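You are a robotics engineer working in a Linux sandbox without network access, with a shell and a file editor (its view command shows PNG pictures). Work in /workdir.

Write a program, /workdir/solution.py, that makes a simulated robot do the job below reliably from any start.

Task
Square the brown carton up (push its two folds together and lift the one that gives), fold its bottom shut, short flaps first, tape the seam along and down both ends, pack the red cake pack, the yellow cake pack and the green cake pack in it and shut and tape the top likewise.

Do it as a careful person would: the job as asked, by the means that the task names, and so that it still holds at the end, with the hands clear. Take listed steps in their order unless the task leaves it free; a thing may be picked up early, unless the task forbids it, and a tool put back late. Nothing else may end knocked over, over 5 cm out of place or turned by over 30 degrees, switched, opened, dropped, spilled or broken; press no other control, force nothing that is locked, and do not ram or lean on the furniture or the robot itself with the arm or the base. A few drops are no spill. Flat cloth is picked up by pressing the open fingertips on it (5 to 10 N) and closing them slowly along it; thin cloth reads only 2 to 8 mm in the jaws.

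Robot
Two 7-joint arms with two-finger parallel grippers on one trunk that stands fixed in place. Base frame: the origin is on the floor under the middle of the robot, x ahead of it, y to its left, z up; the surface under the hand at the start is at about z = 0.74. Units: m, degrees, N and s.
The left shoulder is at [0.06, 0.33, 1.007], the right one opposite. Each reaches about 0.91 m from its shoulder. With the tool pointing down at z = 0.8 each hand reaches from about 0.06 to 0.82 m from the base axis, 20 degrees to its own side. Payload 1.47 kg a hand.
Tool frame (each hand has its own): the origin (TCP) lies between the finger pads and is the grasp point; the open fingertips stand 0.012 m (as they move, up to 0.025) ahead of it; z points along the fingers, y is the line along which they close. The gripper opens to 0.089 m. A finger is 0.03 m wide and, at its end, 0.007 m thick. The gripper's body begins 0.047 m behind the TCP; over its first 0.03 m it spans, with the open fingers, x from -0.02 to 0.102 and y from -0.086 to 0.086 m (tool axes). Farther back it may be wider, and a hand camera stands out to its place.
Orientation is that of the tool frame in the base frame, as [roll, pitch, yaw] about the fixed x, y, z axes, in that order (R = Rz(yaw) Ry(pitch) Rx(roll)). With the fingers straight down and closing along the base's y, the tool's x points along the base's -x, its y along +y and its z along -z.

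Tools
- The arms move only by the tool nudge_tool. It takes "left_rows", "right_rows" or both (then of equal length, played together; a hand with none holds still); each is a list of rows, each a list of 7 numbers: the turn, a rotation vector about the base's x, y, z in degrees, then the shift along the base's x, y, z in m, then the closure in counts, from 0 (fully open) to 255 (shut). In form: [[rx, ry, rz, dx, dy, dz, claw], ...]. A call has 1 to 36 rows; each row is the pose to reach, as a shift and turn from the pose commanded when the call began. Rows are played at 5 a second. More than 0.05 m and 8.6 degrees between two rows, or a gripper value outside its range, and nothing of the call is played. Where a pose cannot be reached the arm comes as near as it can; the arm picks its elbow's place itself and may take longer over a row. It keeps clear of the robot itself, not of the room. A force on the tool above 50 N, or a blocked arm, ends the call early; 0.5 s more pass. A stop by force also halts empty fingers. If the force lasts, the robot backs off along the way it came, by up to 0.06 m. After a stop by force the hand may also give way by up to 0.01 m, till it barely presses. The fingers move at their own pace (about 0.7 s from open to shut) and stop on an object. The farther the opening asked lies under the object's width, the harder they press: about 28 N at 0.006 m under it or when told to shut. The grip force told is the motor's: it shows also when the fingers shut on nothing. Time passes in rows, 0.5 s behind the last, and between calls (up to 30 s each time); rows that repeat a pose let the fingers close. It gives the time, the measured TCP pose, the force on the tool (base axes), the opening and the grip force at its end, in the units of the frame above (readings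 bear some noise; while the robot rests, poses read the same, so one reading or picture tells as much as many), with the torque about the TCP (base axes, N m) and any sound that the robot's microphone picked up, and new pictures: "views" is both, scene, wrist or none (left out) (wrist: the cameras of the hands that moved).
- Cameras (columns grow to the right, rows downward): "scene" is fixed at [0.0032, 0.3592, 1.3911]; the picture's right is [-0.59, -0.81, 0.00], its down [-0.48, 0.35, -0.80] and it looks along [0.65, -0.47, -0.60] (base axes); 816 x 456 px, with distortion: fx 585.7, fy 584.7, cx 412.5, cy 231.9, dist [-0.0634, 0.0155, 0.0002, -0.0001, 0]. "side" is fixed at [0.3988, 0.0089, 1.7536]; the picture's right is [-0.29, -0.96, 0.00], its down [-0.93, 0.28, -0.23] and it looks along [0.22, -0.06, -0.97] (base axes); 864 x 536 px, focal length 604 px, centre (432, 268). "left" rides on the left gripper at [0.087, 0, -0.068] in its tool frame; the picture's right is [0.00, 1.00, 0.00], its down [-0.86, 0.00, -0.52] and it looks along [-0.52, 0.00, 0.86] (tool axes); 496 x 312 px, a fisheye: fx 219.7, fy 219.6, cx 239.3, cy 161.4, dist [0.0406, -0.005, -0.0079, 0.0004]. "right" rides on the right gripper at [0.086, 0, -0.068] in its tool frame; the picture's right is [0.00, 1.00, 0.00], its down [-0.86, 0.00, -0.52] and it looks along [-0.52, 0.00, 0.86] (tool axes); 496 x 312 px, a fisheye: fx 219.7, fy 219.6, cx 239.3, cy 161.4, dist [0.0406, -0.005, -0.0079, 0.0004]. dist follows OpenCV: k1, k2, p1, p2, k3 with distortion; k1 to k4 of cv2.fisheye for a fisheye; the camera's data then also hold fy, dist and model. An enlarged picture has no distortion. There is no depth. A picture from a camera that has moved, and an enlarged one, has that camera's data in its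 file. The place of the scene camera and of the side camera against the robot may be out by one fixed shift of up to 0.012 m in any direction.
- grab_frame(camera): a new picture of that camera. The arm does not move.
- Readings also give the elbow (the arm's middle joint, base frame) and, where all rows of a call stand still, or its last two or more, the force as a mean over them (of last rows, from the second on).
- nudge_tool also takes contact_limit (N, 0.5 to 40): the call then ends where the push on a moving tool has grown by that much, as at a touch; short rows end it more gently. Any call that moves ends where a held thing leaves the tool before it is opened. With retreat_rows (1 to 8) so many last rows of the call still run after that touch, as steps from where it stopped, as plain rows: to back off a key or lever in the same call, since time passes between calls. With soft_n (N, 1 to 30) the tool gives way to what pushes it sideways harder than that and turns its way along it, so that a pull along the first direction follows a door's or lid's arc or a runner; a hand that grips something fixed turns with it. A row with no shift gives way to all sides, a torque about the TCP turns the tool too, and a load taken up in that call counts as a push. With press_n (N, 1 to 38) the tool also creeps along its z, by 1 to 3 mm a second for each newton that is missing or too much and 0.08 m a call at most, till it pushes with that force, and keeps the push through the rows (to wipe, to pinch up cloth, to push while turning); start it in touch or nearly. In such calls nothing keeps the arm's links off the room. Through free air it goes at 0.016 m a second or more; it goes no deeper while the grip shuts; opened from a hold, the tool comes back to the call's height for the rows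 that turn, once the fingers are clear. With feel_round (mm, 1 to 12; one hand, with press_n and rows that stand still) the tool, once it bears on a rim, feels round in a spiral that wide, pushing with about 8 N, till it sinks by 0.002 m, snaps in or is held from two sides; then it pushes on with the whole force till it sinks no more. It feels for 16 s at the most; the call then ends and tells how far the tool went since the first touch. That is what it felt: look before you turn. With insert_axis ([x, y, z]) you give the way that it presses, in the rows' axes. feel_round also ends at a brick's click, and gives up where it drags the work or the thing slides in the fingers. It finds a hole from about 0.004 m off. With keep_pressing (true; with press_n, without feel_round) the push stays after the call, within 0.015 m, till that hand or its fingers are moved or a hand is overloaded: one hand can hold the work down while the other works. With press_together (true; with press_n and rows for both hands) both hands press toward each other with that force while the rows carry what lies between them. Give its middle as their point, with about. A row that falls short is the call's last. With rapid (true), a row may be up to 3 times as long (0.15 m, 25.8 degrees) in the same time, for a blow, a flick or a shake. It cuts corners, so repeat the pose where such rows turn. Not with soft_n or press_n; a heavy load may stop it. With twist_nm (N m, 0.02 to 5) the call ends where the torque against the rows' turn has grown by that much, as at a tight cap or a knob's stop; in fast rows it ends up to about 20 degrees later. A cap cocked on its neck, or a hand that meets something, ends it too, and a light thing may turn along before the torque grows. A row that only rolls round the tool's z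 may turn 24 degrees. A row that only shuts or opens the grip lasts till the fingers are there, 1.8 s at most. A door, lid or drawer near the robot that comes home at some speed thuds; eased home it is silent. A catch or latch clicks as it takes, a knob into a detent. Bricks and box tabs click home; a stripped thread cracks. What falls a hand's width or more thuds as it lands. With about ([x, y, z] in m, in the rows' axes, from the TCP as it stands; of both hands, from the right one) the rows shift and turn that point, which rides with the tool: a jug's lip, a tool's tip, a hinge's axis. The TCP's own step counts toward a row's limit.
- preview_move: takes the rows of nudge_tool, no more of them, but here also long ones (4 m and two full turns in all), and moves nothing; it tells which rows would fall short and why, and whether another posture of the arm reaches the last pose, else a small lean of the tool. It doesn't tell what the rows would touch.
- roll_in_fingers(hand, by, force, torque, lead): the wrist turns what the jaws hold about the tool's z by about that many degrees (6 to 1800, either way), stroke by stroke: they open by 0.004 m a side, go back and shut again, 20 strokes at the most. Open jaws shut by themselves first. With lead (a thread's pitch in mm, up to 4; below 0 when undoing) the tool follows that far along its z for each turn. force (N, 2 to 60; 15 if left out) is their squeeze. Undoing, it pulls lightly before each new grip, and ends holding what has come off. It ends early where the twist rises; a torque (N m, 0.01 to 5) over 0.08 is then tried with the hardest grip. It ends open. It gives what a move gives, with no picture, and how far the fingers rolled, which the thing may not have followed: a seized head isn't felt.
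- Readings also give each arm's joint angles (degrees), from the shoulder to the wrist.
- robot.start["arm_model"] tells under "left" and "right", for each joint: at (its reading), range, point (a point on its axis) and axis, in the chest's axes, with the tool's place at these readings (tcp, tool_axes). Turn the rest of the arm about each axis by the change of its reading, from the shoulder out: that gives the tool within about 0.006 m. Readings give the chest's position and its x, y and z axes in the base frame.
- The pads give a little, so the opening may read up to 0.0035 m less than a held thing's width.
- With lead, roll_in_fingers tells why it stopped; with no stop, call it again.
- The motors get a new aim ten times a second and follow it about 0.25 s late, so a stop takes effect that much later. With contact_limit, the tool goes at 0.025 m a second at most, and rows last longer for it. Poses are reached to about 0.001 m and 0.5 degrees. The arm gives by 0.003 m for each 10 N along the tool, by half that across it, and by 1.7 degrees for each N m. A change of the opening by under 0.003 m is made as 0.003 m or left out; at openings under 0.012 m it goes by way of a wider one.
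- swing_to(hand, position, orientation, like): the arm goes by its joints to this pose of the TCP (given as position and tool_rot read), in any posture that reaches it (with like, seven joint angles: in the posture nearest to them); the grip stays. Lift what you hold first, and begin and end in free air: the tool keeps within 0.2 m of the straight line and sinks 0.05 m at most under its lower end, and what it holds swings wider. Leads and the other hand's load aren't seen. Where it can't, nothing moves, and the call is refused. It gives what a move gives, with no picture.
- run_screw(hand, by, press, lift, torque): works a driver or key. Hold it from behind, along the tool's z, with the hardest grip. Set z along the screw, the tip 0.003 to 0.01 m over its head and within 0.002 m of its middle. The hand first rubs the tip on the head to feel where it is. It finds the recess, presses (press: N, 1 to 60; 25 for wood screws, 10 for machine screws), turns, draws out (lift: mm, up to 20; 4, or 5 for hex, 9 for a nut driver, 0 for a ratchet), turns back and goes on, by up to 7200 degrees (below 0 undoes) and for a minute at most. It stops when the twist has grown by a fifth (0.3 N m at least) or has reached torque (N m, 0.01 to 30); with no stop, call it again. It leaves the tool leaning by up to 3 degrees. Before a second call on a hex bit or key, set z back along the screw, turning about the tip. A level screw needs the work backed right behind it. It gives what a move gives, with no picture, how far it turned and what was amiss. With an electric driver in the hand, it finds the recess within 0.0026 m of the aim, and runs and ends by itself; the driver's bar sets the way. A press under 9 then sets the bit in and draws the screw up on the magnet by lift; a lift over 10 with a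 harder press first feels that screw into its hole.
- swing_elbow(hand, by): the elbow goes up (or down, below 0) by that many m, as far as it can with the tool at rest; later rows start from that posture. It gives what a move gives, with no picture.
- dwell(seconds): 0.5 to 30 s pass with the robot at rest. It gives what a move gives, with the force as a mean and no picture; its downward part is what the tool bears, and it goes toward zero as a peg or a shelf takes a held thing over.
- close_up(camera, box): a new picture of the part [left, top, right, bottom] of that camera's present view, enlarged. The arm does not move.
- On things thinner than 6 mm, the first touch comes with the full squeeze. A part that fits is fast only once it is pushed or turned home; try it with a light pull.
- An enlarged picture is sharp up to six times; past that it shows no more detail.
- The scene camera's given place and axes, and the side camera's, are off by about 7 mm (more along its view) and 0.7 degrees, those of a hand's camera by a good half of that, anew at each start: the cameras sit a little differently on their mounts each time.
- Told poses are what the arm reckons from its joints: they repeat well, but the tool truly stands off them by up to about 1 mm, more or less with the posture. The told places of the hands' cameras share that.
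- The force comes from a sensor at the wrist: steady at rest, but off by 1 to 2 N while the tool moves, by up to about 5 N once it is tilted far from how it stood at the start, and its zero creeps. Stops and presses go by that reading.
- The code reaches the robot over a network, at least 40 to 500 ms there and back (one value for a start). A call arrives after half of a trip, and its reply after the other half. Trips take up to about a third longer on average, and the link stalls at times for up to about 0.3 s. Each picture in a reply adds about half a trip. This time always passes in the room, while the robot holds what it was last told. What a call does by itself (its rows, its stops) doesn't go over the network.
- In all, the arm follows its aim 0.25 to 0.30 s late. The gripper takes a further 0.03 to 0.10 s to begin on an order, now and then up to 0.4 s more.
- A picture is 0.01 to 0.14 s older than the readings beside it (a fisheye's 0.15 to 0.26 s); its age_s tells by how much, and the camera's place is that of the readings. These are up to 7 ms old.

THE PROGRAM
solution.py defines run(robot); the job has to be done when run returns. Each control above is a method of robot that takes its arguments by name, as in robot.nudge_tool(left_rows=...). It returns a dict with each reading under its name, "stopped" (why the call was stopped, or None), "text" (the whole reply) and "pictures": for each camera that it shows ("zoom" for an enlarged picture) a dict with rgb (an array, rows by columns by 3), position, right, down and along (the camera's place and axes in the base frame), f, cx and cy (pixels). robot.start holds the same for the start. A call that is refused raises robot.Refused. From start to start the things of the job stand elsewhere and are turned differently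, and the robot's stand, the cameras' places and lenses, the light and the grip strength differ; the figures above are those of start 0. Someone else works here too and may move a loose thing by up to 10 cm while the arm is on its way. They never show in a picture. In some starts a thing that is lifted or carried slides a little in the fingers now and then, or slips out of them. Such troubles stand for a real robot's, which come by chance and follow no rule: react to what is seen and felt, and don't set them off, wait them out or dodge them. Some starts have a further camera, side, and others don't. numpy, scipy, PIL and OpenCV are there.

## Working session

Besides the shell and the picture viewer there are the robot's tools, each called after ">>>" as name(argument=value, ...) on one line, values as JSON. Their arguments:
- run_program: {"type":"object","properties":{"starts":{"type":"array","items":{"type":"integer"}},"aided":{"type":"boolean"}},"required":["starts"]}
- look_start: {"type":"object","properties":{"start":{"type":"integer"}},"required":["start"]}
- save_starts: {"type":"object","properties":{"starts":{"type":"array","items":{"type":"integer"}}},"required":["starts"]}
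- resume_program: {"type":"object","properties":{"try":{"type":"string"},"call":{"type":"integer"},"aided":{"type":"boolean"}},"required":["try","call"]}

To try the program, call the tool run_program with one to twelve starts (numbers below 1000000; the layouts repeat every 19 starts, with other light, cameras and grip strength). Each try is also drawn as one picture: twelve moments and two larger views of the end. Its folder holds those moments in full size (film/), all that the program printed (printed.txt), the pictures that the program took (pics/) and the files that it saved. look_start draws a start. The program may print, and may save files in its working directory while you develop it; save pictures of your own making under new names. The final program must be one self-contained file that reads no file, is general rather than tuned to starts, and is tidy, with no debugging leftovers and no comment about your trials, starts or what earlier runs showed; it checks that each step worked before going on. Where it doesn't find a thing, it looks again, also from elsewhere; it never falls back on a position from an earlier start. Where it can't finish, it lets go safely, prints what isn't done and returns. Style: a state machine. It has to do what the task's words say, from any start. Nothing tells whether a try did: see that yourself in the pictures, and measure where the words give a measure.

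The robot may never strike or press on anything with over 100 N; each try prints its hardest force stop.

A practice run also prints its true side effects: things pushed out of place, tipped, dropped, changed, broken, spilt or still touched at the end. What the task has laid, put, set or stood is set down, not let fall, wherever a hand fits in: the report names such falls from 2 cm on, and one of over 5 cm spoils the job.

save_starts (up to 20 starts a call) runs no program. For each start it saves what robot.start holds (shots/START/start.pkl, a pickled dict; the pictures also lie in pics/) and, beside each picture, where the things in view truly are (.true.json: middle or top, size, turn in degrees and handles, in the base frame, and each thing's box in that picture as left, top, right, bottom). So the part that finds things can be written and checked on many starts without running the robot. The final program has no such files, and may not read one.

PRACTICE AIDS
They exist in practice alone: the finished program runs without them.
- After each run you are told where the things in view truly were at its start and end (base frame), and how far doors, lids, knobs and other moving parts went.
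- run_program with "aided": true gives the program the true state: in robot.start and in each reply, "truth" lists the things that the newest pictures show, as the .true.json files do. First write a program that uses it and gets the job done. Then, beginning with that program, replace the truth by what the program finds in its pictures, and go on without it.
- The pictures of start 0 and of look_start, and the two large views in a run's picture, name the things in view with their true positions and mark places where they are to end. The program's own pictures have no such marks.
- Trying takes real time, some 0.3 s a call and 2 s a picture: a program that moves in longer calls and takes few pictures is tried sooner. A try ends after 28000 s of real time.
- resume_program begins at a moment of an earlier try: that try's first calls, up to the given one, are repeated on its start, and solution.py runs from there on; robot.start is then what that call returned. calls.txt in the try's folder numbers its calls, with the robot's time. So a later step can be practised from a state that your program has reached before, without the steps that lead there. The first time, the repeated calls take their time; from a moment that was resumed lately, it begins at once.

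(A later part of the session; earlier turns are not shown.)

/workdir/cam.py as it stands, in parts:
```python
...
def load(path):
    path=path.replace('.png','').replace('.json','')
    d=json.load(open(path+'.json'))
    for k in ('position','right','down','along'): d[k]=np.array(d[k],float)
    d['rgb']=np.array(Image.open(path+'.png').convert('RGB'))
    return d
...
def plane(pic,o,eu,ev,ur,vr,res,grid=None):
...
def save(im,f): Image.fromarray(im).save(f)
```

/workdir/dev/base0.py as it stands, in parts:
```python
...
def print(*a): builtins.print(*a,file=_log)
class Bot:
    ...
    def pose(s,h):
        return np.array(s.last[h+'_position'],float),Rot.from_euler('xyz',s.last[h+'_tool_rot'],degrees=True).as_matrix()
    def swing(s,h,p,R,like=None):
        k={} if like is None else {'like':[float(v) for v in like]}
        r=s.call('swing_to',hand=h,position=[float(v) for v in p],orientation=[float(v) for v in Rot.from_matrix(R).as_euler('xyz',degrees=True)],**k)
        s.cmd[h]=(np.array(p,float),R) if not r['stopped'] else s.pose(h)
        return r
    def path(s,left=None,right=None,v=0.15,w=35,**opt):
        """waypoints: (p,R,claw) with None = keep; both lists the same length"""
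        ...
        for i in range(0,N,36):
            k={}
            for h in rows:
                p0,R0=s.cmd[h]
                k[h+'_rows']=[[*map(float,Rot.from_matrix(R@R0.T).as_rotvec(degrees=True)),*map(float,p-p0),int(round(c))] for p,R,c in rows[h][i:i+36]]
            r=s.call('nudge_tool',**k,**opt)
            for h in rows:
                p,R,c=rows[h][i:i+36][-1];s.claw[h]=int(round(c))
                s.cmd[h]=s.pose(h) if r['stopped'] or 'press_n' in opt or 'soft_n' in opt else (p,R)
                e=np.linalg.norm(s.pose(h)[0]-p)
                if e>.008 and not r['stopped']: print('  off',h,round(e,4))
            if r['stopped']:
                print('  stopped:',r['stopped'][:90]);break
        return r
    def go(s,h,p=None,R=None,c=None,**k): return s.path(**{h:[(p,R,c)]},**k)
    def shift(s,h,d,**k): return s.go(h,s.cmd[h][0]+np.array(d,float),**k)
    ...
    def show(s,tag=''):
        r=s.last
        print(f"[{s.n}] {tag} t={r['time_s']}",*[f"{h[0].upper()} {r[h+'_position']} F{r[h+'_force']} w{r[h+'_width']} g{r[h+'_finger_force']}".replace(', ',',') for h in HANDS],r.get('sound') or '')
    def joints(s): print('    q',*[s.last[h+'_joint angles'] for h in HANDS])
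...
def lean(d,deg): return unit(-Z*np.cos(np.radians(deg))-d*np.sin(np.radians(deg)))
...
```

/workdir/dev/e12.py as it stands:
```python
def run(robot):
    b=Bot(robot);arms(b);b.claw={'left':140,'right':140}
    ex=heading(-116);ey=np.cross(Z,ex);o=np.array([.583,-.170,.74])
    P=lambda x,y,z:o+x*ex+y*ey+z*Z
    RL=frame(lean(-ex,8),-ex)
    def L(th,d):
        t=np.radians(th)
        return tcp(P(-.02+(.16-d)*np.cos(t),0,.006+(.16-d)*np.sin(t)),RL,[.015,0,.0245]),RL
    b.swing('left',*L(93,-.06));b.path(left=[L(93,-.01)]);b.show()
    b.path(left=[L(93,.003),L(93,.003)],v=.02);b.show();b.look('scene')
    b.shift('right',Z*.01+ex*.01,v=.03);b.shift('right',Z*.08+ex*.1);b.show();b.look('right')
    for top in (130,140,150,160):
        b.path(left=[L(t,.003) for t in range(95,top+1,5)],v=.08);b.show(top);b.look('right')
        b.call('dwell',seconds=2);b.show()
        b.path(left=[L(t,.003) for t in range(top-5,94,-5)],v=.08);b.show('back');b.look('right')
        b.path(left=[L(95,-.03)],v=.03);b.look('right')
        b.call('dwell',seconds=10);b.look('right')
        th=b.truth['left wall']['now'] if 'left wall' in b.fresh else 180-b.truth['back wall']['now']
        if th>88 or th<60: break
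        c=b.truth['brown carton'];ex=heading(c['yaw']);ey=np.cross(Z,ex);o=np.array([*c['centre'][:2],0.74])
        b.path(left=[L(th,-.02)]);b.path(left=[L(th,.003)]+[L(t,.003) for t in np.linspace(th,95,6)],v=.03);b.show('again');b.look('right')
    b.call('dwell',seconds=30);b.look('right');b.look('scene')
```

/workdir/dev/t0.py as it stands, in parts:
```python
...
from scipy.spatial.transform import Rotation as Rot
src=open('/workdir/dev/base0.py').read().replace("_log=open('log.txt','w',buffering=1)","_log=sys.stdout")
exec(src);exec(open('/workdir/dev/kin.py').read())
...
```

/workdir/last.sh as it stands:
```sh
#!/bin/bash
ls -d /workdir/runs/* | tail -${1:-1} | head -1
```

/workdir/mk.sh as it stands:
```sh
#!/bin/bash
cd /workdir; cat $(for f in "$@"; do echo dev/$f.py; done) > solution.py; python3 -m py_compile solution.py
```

>>> resume_program(try="015_start0", call=17, aided=true)

```text
start 0: the program crashed; ended at 57 s after 1 calls; force stops 0; side effects: order right is still touched; picture: runs/018_start0/film.png
truly, at the start (base frame, m): brown carton middle [0.583, -0.168, 0.742], turned -117.0 degrees; red cake pack middle [0.583, 0.136, 0.759], turned -107.0 degrees; brown carton inside top [0.547, -0.15, 0.823], turned -117.0 degrees; yellow cake pack middle [0.624, 0.28, 0.759], turned -2.0 degrees; green cake pack middle [0.728, 0.133, 0.759], turned 178.0 degrees; brown carton back bottom flap middle [0.433, -0.271, 0.751], turned to 0.0 degrees (shut 90.0, open 0.0); brown carton right bottom flap middle [0.425, -0.295, 0.745], turned to -0.0 degrees (shut 90.0, open 0.0); brown carton front bottom flap middle [0.506, -0.128, 0.742], turned to 0.0 degrees (shut 90.0, open 0.0); brown carton back wall middle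 [0.51, -0.31, 0.751], turned to 178.0 degrees (shut 90.0, open 0.0); brown carton left bottom flap middle [0.521, -0.108, 0.748], turned to 0.0 degrees (shut 90.0, open 0.0); brown carton left wall middle [0.594, -0.145, 0.748], turned to 2.0 degrees (shut 90.0, open 0.0); brown carton back top flap middle [0.587, -0.349, 0.751], turned to 0.0 degrees (shut 90.0, open 0.0); brown carton front top flap middle [0.66, -0.207, 0.742], turned to 0.0 degrees (shut 90.0, open 0.0); brown carton left top flap middle [0.668, -0.183, 0.748], turned to 0.0 degrees (shut 90.0, open 0.0)
truly, at the end (base frame, m): brown carton middle [0.583, -0.17, 0.742], turned -116.0 degrees; red cake pack middle [0.583, 0.136, 0.759], turned -107.0 degrees; brown carton inside top [0.547, -0.153, 0.823], turned -116.0 degrees; yellow cake pack middle [0.624, 0.28, 0.759], turned -2.0 degrees; green cake pack middle [0.728, 0.133, 0.759], turned 178.0 degrees; brown carton right wall middle [0.537, -0.262, 0.824], turned to 93.5 degrees (shut 90.0, open 0.0); brown carton right bottom flap middle [0.463, -0.225, 0.823], turned to -0.0 degrees (shut 90.0, open 0.0); brown carton right top flap middle [0.611, -0.298, 0.823], turned to -0.0 degrees (shut 90.0, open 0.0); brown carton back wall middle [0.587, -0.161, 0.905], turned to 86.5 degrees (shut 90.0, open 0.0); brown carton back bottom flap middle [0.51, -0.123, 0.905], turned to 0.0 degrees (shut 90.0, open 0.0); brown carton back top flap middle [0.664, -0.2, 0.905], turned to 0.0 degrees (shut 90.0, open 0.0); brown carton left wall middle [0.632, -0.07, 0.823], turned to 93.5 degrees (shut 90.0, open 0.0); brown carton left top flap middle [0.706, -0.107, 0.823], turned to 0.0 degrees (shut 90.0, open 0.0); brown carton left bottom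 flap middle [0.558, -0.034, 0.823], turned to 0.0 degrees (shut 90.0, open 0.0); brown carton front bottom flap middle [0.505, -0.132, 0.742], turned to 0.1 degrees (shut 90.0, open 0.0); brown carton front top flap middle [0.66, -0.209, 0.742], turned to 0.0 degrees (shut 90.0, open 0.0)
truly, parts that move: brown carton back bottom flap turns from 90 (shut) to 0 (open) degrees: 0 at the start, 0 to 0 on the way, 0 at the end; brown carton right bottom flap turns from 90 (shut) to 0 (open) degrees: -0 at the start, -0 to -0 on the way, -0 at the end; brown carton front bottom flap turns from 90 (shut) to 0 (open) degrees: 0 at the start, 0 to 0.1 on the way, 0.1 at the end; brown carton back wall turns from 90 (shut) to 0 (open) degrees: 178 at the start, 86.5 to 178 on the way, 86.5 at the end; brown carton left bottom flap turns from 90 (shut) to 0 (open) degrees: 0 at the start, 0 to 0 on the way, 0 at the end; brown carton left wall turns from 90 (shut) to 0 (open) degrees: 2 at the start, 2 to 93.5 on the way, 93.5 at the end; brown carton back top flap turns from 90 (shut) to 0 (open) degrees: 0 at the start, 0 to 0 on the way, 0 at the end; brown carton front top flap turns from 90 (shut) to 0 (open) degrees: 0 at the start, 0 to 0 on the way, 0 at the end
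Traceback (most recent call last):
  File "solution.py", line 166, in run
    b.swing('left',*L(93,-.06));b.path(left=[L(93,-.01)]);b.show()
    ~~~~~~~^^^^^^^^^^^^^^^^^^^^
  File "solution.py", line 47, in swing
    r=s.call('swing_to',hand=h,position=[float(v) for v in p],orientation=[float(v) for v in Rot.from_matrix(R).as_euler('xyz',degrees=True)],**k)
  File "solution.py", line 42, in call
    return s.take(getattr(s.r,name)(**k))
                  ~~~~~~~~~~~~~~~~~^^^^^
Refused: it found no way there; nothing moved
```

```bash
cd /workdir; cat $(./last.sh)/log.txt | cut -c1-200
```

```text
(no output)
```

```bash
cd /workdir; cat >> dev/base0.py <<'E'
def _preview(s,**ways):
    k={}
    for h,x in ways.items():
        p0,R0=s.cmd[h]
        k[h+'_rows']=[[*map(float,Rot.from_matrix(R@R0.T).as_rotvec(degrees=True)),*map(float,p-p0),s.claw[h]] for p,R in x]
    r=s.r.preview_move(**k);print('  preview',r['text'][:600],{a:v for a,v in r.items() if a not in('text','pictures','truth')});return r
Bot.preview=_preview
E
python3 - <<'E'
s=open('/workdir/dev/e12.py').read()
s=s.replace("b.swing('left',*L(93,-.06));b.path(left=[L(93,-.01)]);b.show()","p,R=L(93,-.03);b.swing('left',p-ex*.13+Z*.03,R);b.joints();b.preview(left=[(p+ex*d,R) for d in np.arange(-.1,.11,.01)]);b.path(left=[L(93,-.03),L(93,-.01)]);b.show()")
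open('/workdir/dev/e12.py','w').write(s)
E
./mk.sh base0 kin e12
```

```text
(no output)
```

>>> resume_program(try="015_start0", call=17, aided=true)

```text
start 0: the program crashed; ended at 57 s after 1 calls; force stops 0; side effects: order right is still touched; picture: runs/019_start0/film.png
truly, at the start (base frame, m): brown carton middle [0.583, -0.168, 0.742], turned -117.0 degrees; red cake pack middle [0.583, 0.136, 0.759], turned -107.0 degrees; brown carton inside top [0.547, -0.15, 0.823], turned -117.0 degrees; yellow cake pack middle [0.624, 0.28, 0.759], turned -2.0 degrees; green cake pack middle [0.728, 0.133, 0.759], turned 178.0 degrees; brown carton back bottom flap middle [0.433, -0.271, 0.751], turned to 0.0 degrees (shut 90.0, open 0.0); brown carton right bottom flap middle [0.425, -0.295, 0.745], turned to -0.0 degrees (shut 90.0, open 0.0); brown carton front bottom flap middle [0.506, -0.128, 0.742], turned to 0.0 degrees (shut 90.0, open 0.0); brown carton back wall middle [0.51, -0.31, 0.751], turned to 178.0 degrees (shut 90.0, open 0.0); brown carton left bottom flap middle [0.521, -0.108, 0.748], turned to 0.0 degrees (shut 90.0, open 0.0); brown carton left wall middle [0.594, -0.145, 0.748], turned to 2.0 degrees (shut 90.0, open 0.0); brown carton back top flap middle [0.587, -0.349, 0.751], turned to 0.0 degrees (shut 90.0, open 0.0); brown carton front top flap middle [0.66, -0.207, 0.742], turned to 0.0 degrees (shut 90.0, open 0.0); brown carton left top flap middle [0.668, -0.183, 0.748], turned to 0.0 degrees (shut 90.0, open 0.0)
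truly, at the end (base frame, m): brown carton middle [0.583, -0.17, 0.742], turned -116.0 degrees; red cake pack middle [0.583, 0.136, 0.759], turned -107.0 degrees; brown carton inside top [0.547, -0.153, 0.823], turned -116.0 degrees; yellow cake pack middle [0.624, 0.28, 0.759], turned -2.0 degrees; green cake pack middle [0.728, 0.133, 0.759], turned 178.0 degrees; brown carton right wall middle [0.537, -0.262, 0.824], turned to 93.5 degrees (shut 90.0, open 0.0); brown carton right bottom flap middle [0.463, -0.225, 0.823], turned to -0.0 degrees (shut 90.0, open 0.0); brown carton right top flap middle [0.611, -0.298, 0.823], turned to -0.0 degrees (shut 90.0, open 0.0); brown carton back wall middle [0.587, -0.161, 0.905], turned to 86.5 degrees (shut 90.0, open 0.0); brown carton back bottom flap middle [0.51, -0.123, 0.905], turned to 0.0 degrees (shut 90.0, open 0.0); brown carton back top flap middle [0.664, -0.2, 0.905], turned to 0.0 degrees (shut 90.0, open 0.0); brown carton left wall middle [0.632, -0.07, 0.823], turned to 93.5 degrees (shut 90.0, open 0.0); brown carton left top flap middle [0.706, -0.107, 0.823], turned to 0.0 degrees (shut 90.0, open 0.0); brown carton left bottom flap middle [0.558, -0.034, 0.823], turned to 0.0 degrees (shut 90.0, open 0.0); brown carton front bottom flap middle [0.505, -0.132, 0.742], turned to 0.1 degrees (shut 90.0, open 0.0); brown carton front top flap middle [0.66, -0.209, 0.742], turned to 0.0 degrees (shut 90.0, open 0.0)
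truly, parts that move: brown carton back bottom flap turns from 90 (shut) to 0 (open) degrees: 0 at the start, 0 to 0 on the way, 0 at the end; brown carton right bottom flap turns from 90 (shut) to 0 (open) degrees: -0 at the start, -0 to -0 on the way, -0 at the end; brown carton front bottom flap turns from 90 (shut) to 0 (open) degrees: 0 at the start, 0 to 0.1 on the way, 0.1 at the end; brown carton back wall turns from 90 (shut) to 0 (open) degrees: 178 at the start, 86.5 to 178 on the way, 86.5 at the end; brown carton left bottom flap turns from 90 (shut) to 0 (open) degrees: 0 at the start, 0 to 0 on the way, 0 at the end; brown carton left wall turns from 90 (shut) to 0 (open) degrees: 2 at the start, 2 to 93.5 on the way, 93.5 at the end; brown carton back top flap turns from 90 (shut) to 0 (open) degrees: 0 at the start, 0 to 0 on the way, 0 at the end; brown carton front top flap turns from 90 (shut) to 0 (open) degrees: 0 at the start, 0 to 0 on the way, 0 at the end
Traceback (most recent call last):
  File "solution.py", line 173, in run
    p,R=L(93,-.03);b.swing('left',p-ex*.13+Z*.03,R);b.joints();b.preview(left=[(p+ex*d,R) for d in np.arange(-.1,.11,.01)]);b.path(left=[L(93,-.03),L(93,-.01)]);b.show()
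                   ~~~~~~~^^^^^^^^^^^^^^^^^^^^^^^^^
  File "solution.py", line 47, in swing
    r=s.call('swing_to',hand=h,position=[float(v) for v in p],orientation=[float(v) for v in Rot.from_matrix(R).as_euler('xyz',degrees=True)],**k)
  File "solution.py", line 42, in call
    return s.take(getattr(s.r,name)(**k))
                  ~~~~~~~~~~~~~~~~~^^^^^
Refused: it found no way there; nothing moved
```

```bash
cd /workdir; cat $(./last.sh)/log.txt | cut -c1-900
```

```text
(no output)
```

```bash
cd /workdir; python3 - <<'E'
s=open('/workdir/dev/e12.py').read()
s=s.replace("p,R=L(93,-.03);b.swing('left',p-ex*.13+Z*.03,R);b.joints();","p,R=L(93,-.03);b.joints();b.shift('left',-ex*.03+Z*.02);b.preview(left=[(b.cmd['left'][0]+(Z*.25-ex*.12)*f,b.cmd['left'][1]) for f in np.arange(.1,1.01,.1)]);b.go('left',p-ex*.13,R);b.joints();")
open('/workdir/dev/e12.py','w').write(s)
E
./mk.sh base0 kin e12
```

```text
(no output)
```

>>> resume_program(try="015_start0", call=15, aided=true)

```text
start 0: the program ran to its end; ended at 116 s after 22 calls; force stops 0; side effects: none; picture: runs/020_start0/film.png
truly, at the start (base frame, m): brown carton middle [0.583, -0.168, 0.742], turned -117.0 degrees; red cake pack middle [0.583, 0.136, 0.759], turned -107.0 degrees; brown carton inside top [0.547, -0.15, 0.823], turned -117.0 degrees; yellow cake pack middle [0.624, 0.28, 0.759], turned -2.0 degrees; green cake pack middle [0.728, 0.133, 0.759], turned 178.0 degrees; brown carton back bottom flap middle [0.433, -0.271, 0.751], turned to 0.0 degrees (shut 90.0, open 0.0); brown carton right bottom flap middle [0.425, -0.295, 0.745], turned to -0.0 degrees (shut 90.0, open 0.0); brown carton front bottom flap middle [0.506, -0.128, 0.742], turned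 to 0.0 degrees (shut 90.0, open 0.0); brown carton back wall middle [0.51, -0.31, 0.751], turned to 178.0 degrees (shut 90.0, open 0.0); brown carton left bottom flap middle [0.521, -0.108, 0.748], turned to 0.0 degrees (shut 90.0, open 0.0); brown carton left wall middle [0.594, -0.145, 0.748], turned to 2.0 degrees (shut 90.0, open 0.0); brown carton back top flap middle [0.587, -0.349, 0.751], turned to 0.0 degrees (shut 90.0, open 0.0); brown carton front top flap middle [0.66, -0.207, 0.742], turned to 0.0 degrees (shut 90.0, open 0.0); brown carton left top flap middle [0.668, -0.183, 0.748], turned to 0.0 degrees (shut 90.0, open 0.0)
truly, at the end (base frame, m): brown carton middle [0.604, -0.125, 0.742], turned -117.0 degrees; red cake pack middle [0.583, 0.136, 0.759], turned -107.0 degrees; brown carton inside top [0.569, -0.107, 0.823], turned -117.0 degrees; yellow cake pack middle [0.624, 0.28, 0.759], turned -2.0 degrees; green cake pack middle [0.728, 0.133, 0.759], turned 178.0 degrees; brown carton left wall middle [0.625, -0.085, 0.797], turned to 40.5 degrees (shut 90.0, open 0.0); brown carton left bottom flap middle [0.551, -0.047, 0.797], turned to 0.0 degrees (shut 90.0, open 0.0); brown carton left top flap middle [0.698, -0.122, 0.797], turned to 0.0 degrees (shut 90.0, open 0.0); brown carton back wall middle [0.549, -0.234, 0.849], turned to 139.5 degrees (shut 90.0, open 0.0); brown carton back bottom flap middle [0.472, -0.195, 0.849], turned to 0.0 degrees (shut 90.0, open 0.0); brown carton back top flap middle [0.626, -0.273, 0.849], turned to 0.0 degrees (shut 90.0, open 0.0); brown carton right wall middle [0.529, -0.274, 0.794], turned to 40.5 degrees (shut 90.0, open 0.0); brown carton front bottom flap middle [0.527, -0.086, 0.742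], turned to 0.1 degrees (shut 90.0, open 0.0); brown carton front top flap middle [0.681, -0.164, 0.742], turned to 0.0 degrees (shut 90.0, open 0.0); brown carton right top flap middle [0.602, -0.311, 0.794], turned to -0.0 degrees (shut 90.0, open 0.0); brown carton right bottom flap middle [0.455, -0.237, 0.794], turned to -0.0 degrees (shut 90.0, open 0.0)
truly, parts that move: brown carton back bottom flap turns from 90 (shut) to 0 (open) degrees: 0 at the start, 0 to 0 on the way, 0 at the end; brown carton right bottom flap turns from 90 (shut) to 0 (open) degrees: -0 at the start, -0 to -0 on the way, -0 at the end; brown carton front bottom flap turns from 90 (shut) to 0 (open) degrees: 0 at the start, 0 to 0.1 on the way, 0.1 at the end; brown carton back wall turns from 90 (shut) to 0 (open) degrees: 178 at the start, 84.7 to 178 on the way, 139.5 at the end; brown carton left bottom flap turns from 90 (shut) to 0 (open) degrees: 0 at the start, 0 to 0 on the way, 0 at the end; brown carton left wall turns from 90 (shut) to 0 (open) degrees: 2 at the start, 2 to 95.3 on the way, 40.5 at the end; brown carton back top flap turns from 90 (shut) to 0 (open) degrees: 0 at the start, 0 to 0 on the way, 0 at the end; brown carton front top flap turns from 90 (shut) to 0 (open) degrees: 0 at the start, 0 to 0.1 on the way, 0 at the end
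```

```bash
cd /workdir; cat $(./last.sh)/log.txt | cut -c1-900
```

```text
    q [30.3, 61.4, -7.0, 58.0, 32.2, 64.6, 75.1] [40.6, -3.3, -41.8, 132.6, 30.7, 43.0, -86.1]
  preview left hand would fall short: row 7, 8, 9, 10 (row 7: the arm is stretched; short by 0.009 m and 0.0 degrees; no clear posture reaches the last pose from here; it does with the tool turned by [10.0, -27.0, 8.0] degrees about the base axes) {'stopped': None, 'left hand would fall short': 'row 7, 8, 9, 10 (row 7: the arm is stretched; short by 0.009 m and 0.0 degrees; no clear posture reaches the last pose from here; it does with the tool turned by [10.0, -27.0, 8.0] degrees about the base axes)'}
    q [34.0, 56.5, -13.8, 33.7, 18.8, 90.7, 90.1] [40.7, -3.2, -41.7, 132.6, 31.1, 42.7, -86.2]
  preview left hand would fall short: row 4, 5, 6, 7, 8, 9, 10, 11, 12, 13, 14, 15, 16, 17, 18, 19, 20, 21 (row 4: the arm is stretched; short by 0.01 m and 0.0 degrees; no clear posture reaches the last pose from here; it does with the tool turned by [-13.0, -27.0, 4.0] degrees about the base axes) {'stopped': None, 'left hand would fall short': 'row 4, 5, 6, 7, 8, 9, 10, 11, 12, 13, 14, 15, 16, 17, 18, 19, 20, 21 (row 4: the arm is stretched; short by 0.01 m and 0.0 degrees; no clear posture reaches the last pose from here; it does with the tool turned by [-13.0, -27.0, 4.0] degrees about the base axes)'}
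  off left 0.0697
[3]  t=59.2 L [0.618,-0.093,0.961] F[0.3,0.1,-0.1] w0.0403 g0.0 R [0.5287,-0.277,0.9194] F[-1.6,0.5,13.0] w0.0408 g2.0 
  off left 0.0698
[4]  t=60.9 L [0.6178,-0.0935,0.9477] F[0.5,-0.1,0.1] w0.0403 g0.0 R [0.5288,-0.2769,0.9194] F[-1.2,0.5,12.6] w0.0408 g1.8 
    carton ([0.583, -0.17, 0.742], -116.0, 0, '*') bw=86.5 lw=93.5 rw=93.5
  off right 0.0083
[7]  t=64.0 L [0.618,-0.0936,0.9473] F[0.8,0.0,0.0] w0.0403 g0.0 R [0.4781,-0.3765,1.0017] F[0.2,0.1,0.3] w0.0401 g0.1 
    carton ([0.604, -0.125, 0.742], -117.0, 0, '*') bw=139.5 lw=40.5 rw=40.5
  off left 0.0697
[9] 130 t=66.4 L [0.6587,-0.0107,0.9121] F[0.2,-0.4,0.7] w0.0403 g0.1 R [0.4785,-0.3764,1.0015] F[0.3,0.0,0.2] w0.0401 g0.1 
    carton ([0.604, -0.125, 0.742], -117.0, 0, '*') bw=139.5 lw=40.5 rw=40.5
[11]  t=69.2 L [0.6584,-0.0103,0.9109] F[0.3,-0.2,0.6] w0.0403 g0.1 R [0.4786,-0.3763,1.0015] F[0.4,0.0,0.1] w0.0401 g0.1 
  off left 0.0693
[12] back t=71.2 L [0.6206,-0.0894,0.9476] F[0.6,0.0,0.2] w0.0403 g0.0 R [0.4785,-0.3763,1.0016] F[0.2,0.2,0.2] w0.0401 g0.0 
    carton ([0.604, -0.125, 0.742], -117.0, 0, '*') bw=139.5 lw=40.5 rw=40.5
  off left 0.0672
    carton ([0.604, -0.125, 0.742], -117.0, 0, '*') bw=139.5 lw=40.5 rw=40.5
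    carton ([0.604, -0.125, 0.742], -117.0, 0, '*') bw=139.5 lw=40.5 rw=40.5
    carton ([0.604, -0.125, 0.742], -117.0, 0, '*') bw=139.5 lw=40.5 rw=40.5
    carton ([0.604, -0.125, 0.742], -117.0, 0, '*') bw=139.5 lw=40.5 rw=40.5
```

```bash
cd /workdir
python3 - <<'E'
import sys;sys.path.insert(0,'/workdir');sys.path.insert(0,'/workdir/dev')
import cam,cv2,numpy as np,pickle
out=[]
for i in range(19):
    S=pickle.load(open(f'/workdir/shots/{i}/start.pkl','rb'));p=S['pictures']['side']
    for k in ('position','right','down','along'): p[k]=np.array(p[k],float)
    res=.0042
    im=cam.plane(p,[0,0,.74],[0,-1,0],[1,0,0],(-.45,.75),(.15,1.0),res).copy()
    px=lambda x,y:(int((-y+.45)/res),int((1.0-x)/res))
    for sy in (.33,-.33): cv2.circle(im,px(.06,sy),int(.66/res),(255,255,0),1)
    cv2.drawMarker(im,px(.45,-.1),(255,0,255),cv2.MARKER_CROSS,10,1)
    cv2.putText(im,str(i),(3,15),0,.5,(255,255,0));out.append(im)
out.append(out[0]*0)
cam.save(np.vstack([np.hstack(out[r*5:r*5+5]) for r in range(4)]),'/workdir/v/a.png')
E
```

```text
(no output)
```

View /workdir/v/a.png

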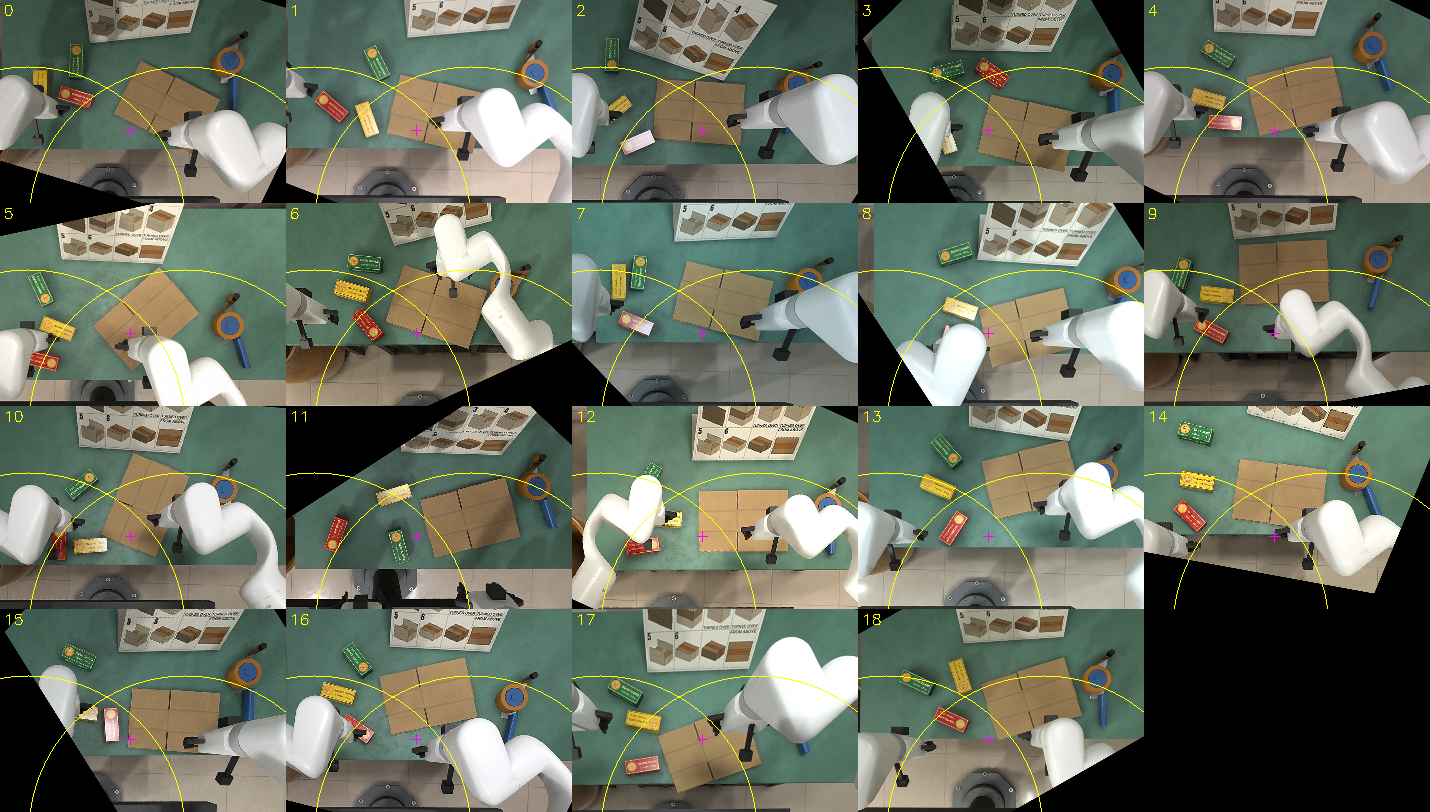

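```bash
cd /workdir
python3 - <<'E'
s=open('/workdir/dev/base0.py').read()
s=s.replace("s.cmd[h]=s.pose(h) if r['stopped'] or 'press_n' in opt or 'soft_n' in opt else (p,R)","short=[k for k in r if 'short' in k and h in k]\n                if short: print('  SHORT',h,str(r[short[0]])[:120])\n                s.cmd[h]=s.pose(h) if r['stopped'] or short or 'press_n' in opt or 'soft_n' in opt else (p,R)")
s=s.replace("if e>.008 and not r['stopped']: print('  off',h,round(e,4))","if e>.012 and not r['stopped']: print('  off',h,round(e,4),[k for k in r if k not in s.r.start])")
open('/workdir/dev/base0.py','w').write(s)
s=open('/workdir/dev/e12.py').read()
s=s.replace("lean(-ex,8)","lean(-ex,33)").replace("P(-.02+","P(-.03+")
i=s.index("    p,R=L(93,-.03)");j=s.index("\n",i)
s=s[:i]+"    p,R=L(93,-.03);b.shift('left',-ex*.03+Z*.02);b.shift('left',-ex*.02+Z*.10);b.go('left',p-ex*.13,R);b.joints();b.preview(left=[(p+ex*d,R) for d in np.arange(-.1,.11,.01)]);b.path(left=[L(93,-.03),L(93,-.01)]);b.show()"+s[j:]
open('/workdir/dev/e12.py','w').write(s)
E
./mk.sh base0 kin e12
```

```text
(no output)
```

>>> resume_program(try="015_start0", call=15, aided=true)

```text
start 0: the program ran to its end; ended at 142 s after 34 calls; force stops 0; side effects: none; picture: runs/021_start0/film.png
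truly, at the start (base frame, m): brown carton middle [0.583, -0.168, 0.742], turned -117.0 degrees; red cake pack middle [0.583, 0.136, 0.759], turned -107.0 degrees; brown carton inside top [0.547, -0.15, 0.823], turned -117.0 degrees; yellow cake pack middle [0.624, 0.28, 0.759], turned -2.0 degrees; green cake pack middle [0.728, 0.133, 0.759], turned 178.0 degrees; brown carton back bottom flap middle [0.433, -0.271, 0.751], turned to 0.0 degrees (shut 90.0, open 0.0); brown carton right bottom flap middle [0.425, -0.295, 0.745], turned to -0.0 degrees (shut 90.0, open 0.0); brown carton front bottom flap middle [0.506, -0.128, 0.742], turned to 0.0 degrees (shut 90.0, open 0.0); brown carton back wall middle [0.51, -0.31, 0.751], turned to 178.0 degrees (shut 90.0, open 0.0); brown carton left bottom flap middle [0.521, -0.108, 0.748], turned to 0.0 degrees (shut 90.0, open 0.0); brown carton left wall middle [0.594, -0.145, 0.748], turned to 2.0 degrees (shut 90.0, open 0.0); brown carton back top flap middle [0.587, -0.349, 0.751], turned to 0.0 degrees (shut 90.0, open 0.0); brown carton front top flap middle [0.66, -0.207, 0.742], turned to 0.0 degrees (shut 90.0, open 0.0); brown carton left top flap middle [0.668, -0.183, 0.748], turned to 0.0 degrees (shut 90.0, open 0.0)
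truly, at the end (base frame, m): brown carton middle [0.571, -0.195, 0.742], turned -116.0 degrees; red cake pack middle [0.583, 0.136, 0.759], turned -107.0 degrees; brown carton inside top [0.535, -0.178, 0.823], turned -116.0 degrees; yellow cake pack middle [0.624, 0.28, 0.759], turned -2.0 degrees; green cake pack middle [0.728, 0.133, 0.759], turned 178.0 degrees; brown carton back wall middle [0.57, -0.197, 0.905], turned to 91.1 degrees (shut 90.0, open 0.0); brown carton back top flap middle [0.647, -0.235, 0.905], turned to 0.0 degrees (shut 90.0, open 0.0); brown carton back bottom flap middle [0.492, -0.16, 0.905], turned to 0.0 degrees (shut 90.0, open 0.0); brown carton left wall middle [0.617, -0.1, 0.824], turned to 88.9 degrees (shut 90.0, open 0.0); brown carton left top flap middle [0.691, -0.136, 0.824], turned to -0.0 degrees (shut 90.0, open 0.0); brown carton left bottom flap middle [0.543, -0.064, 0.824], turned to -0.0 degrees (shut 90.0, open 0.0); brown carton right wall middle [0.523, -0.292, 0.824], turned to 88.9 degrees (shut 90.0, open 0.0); brown carton right bottom flap middle [0.449, -0.256, 0.823], turned to 0.0 degrees (shut 90.0, open 0.0); brown carton right top flap middle [0.598, -0.328, 0.823], turned to 0.0 degrees (shut 90.0, open 0.0); brown carton front top flap middle [0.648, -0.233, 0.742], turned to 0.0 degrees (shut 90.0, open 0.0); brown carton front bottom flap middle [0.493, -0.157, 0.742], turned to 0.1 degrees (shut 90.0, open 0.0)
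truly, parts that move: brown carton back bottom flap turns from 90 (shut) to 0 (open) degrees: 0 at the start, 0 to 0 on the way, 0 at the end; brown carton right bottom flap turns from 90 (shut) to 0 (open) degrees: -0 at the start, -0 to -0 on the way, 0 at the end; brown carton front bottom flap turns from 90 (shut) to 0 (open) degrees: 0 at the start, 0 to 0.1 on the way, 0.1 at the end; brown carton back wall turns from 90 (shut) to 0 (open) degrees: 178 at the start, 45 to 178 on the way, 91.1 at the end; brown carton left bottom flap turns from 90 (shut) to 0 (open) degrees: 0 at the start, 0 to 0 on the way, -0 at the end; brown carton left wall turns from 90 (shut) to 0 (open) degrees: 2 at the start, 2 to 135 on the way, 88.9 at the end; brown carton back top flap turns from 90 (shut) to 0 (open) degrees: 0 at the start, 0 to 0 on the way, 0 at the end; brown carton front top flap turns from 90 (shut) to 0 (open) degrees: 0 at the start, 0 to 0.1 on the way, 0 at the end
```

```bash
cd /workdir; cat $(./last.sh)/log.txt | cut -c1-400
```

```text
    q [20.8, 54.5, -3.4, 41.0, 34.7, 89.3, 80.6] [40.7, -3.2, -41.7, 132.6, 31.1, 42.7, -86.3]
  preview every row is in reach {'stopped': None, 'every row is in reach': ''}
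[4]  t=59.7 L [0.5979,-0.1378,0.9442] F[0.0,-0.3,0.1] w0.0403 g0.0 R [0.5287,-0.2771,0.9194] F[-1.2,0.4,12.4] w0.0408 g1.8 
[5]  t=61.4 L [0.5982,-0.1379,0.9348] F[0.4,0.2,3.6] w0.0403 g0.7 R [0.5288,-0.2772,0.9192] F[-1.6,-0.4,12.4] w0.0408 g2.1 
    carton ([0.583, -0.17, 0.742], -116.0, 0, '*') bw=86.7 lw=93.3 rw=93.3
[8]  t=64.5 L [0.5979,-0.139,0.9345] F[-0.2,-0.3,3.8] w0.0403 g0.2 R [0.4787,-0.3765,1.0024] F[0.4,0.0,0.2] w0.0401 g0.1 
    carton ([0.583, -0.17, 0.742], -116.0, 0, '*') bw=87.2 lw=92.8 rw=92.8
[10] 130 t=66.9 L [0.6394,-0.0544,0.8972] F[1.0,0.5,2.7] w0.0403 g0.3 R [0.479,-0.3761,1.002] F[0.2,0.0,0.1] w0.0401 g0.1 
    carton ([0.582, -0.171, 0.742], -116.0, 0, '*') bw=49.7 lw=130.3 rw=130.3
[12]  t=69.6 L [0.6394,-0.0542,0.8969] F[1.3,0.7,2.7] w0.0403 g0.2 R [0.479,-0.3761,1.002] F[0.4,0.1,0.2] w0.0401 g0.1 
[13] back t=71.7 L [0.6004,-0.1344,0.9338] F[0.4,0.4,3.9] w0.0403 g1.0 R [0.4789,-0.3761,1.002] F[0.1,0.1,0.2] w0.0401 g0.1 
    carton ([0.58, -0.175, 0.742], -116.0, 0, '*') bw=83.4 lw=96.6 rw=96.6
    carton ([0.58, -0.175, 0.742], -116.0, 0, '*') bw=103.9 lw=76.1 rw=76.1
    carton ([0.58, -0.175, 0.742], -116.0, 0, '*') bw=103.9 lw=76.1 rw=76.1
[20] again t=89.5 L [0.5974,-0.1387,0.9343] F[-0.3,-0.1,4.5] w0.0408 g1.0 R [0.4789,-0.376,1.002] F[0.3,0.2,0.0] w0.0401 g0.0 
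    carton ([0.581, -0.175, 0.742], -116.0, 0, '*') bw=85.2 lw=94.8 rw=94.8
[22] 140 t=92.5 L [0.6444,-0.0425,0.8754] F[0.2,0.0,1.2] w0.0403 g0.1 R [0.479,-0.3761,1.002] F[0.4,0.1,0.1] w0.0401 g0.1 
    carton ([0.572, -0.191, 0.768], -116.0, 14, '*') bw=45.0 lw=135.0 rw=135.0
[24]  t=95.2 L [0.6444,-0.0425,0.8756] F[0.4,0.0,0.8] w0.0403 g0.0 R [0.479,-0.3761,1.002] F[0.3,0.1,0.2] w0.0401 g0.1 
[25] back t=97.7 L [0.5977,-0.1388,0.9339] F[0.6,0.5,4.8] w0.0403 g0.0 R [0.4789,-0.3761,1.002] F[0.3,0.3,0.1] w0.0401 g0.2 
    carton ([0.571, -0.195, 0.742], -116.0, 0, '*') bw=83.6 lw=96.4 rw=96.4
    carton ([0.571, -0.195, 0.742], -116.0, 0, '*') bw=91.1 lw=88.9 rw=88.9
    carton ([0.571, -0.195, 0.742], -116.0, 0, '*') bw=91.1 lw=88.9 rw=88.9
    carton ([0.571, -0.195, 0.742], -116.0, 0, '*') bw=91.1 lw=88.9 rw=88.9
    carton ([0.571, -0.195, 0.742], -116.0, 0, '*') bw=91.1 lw=88.9 rw=88.9
```

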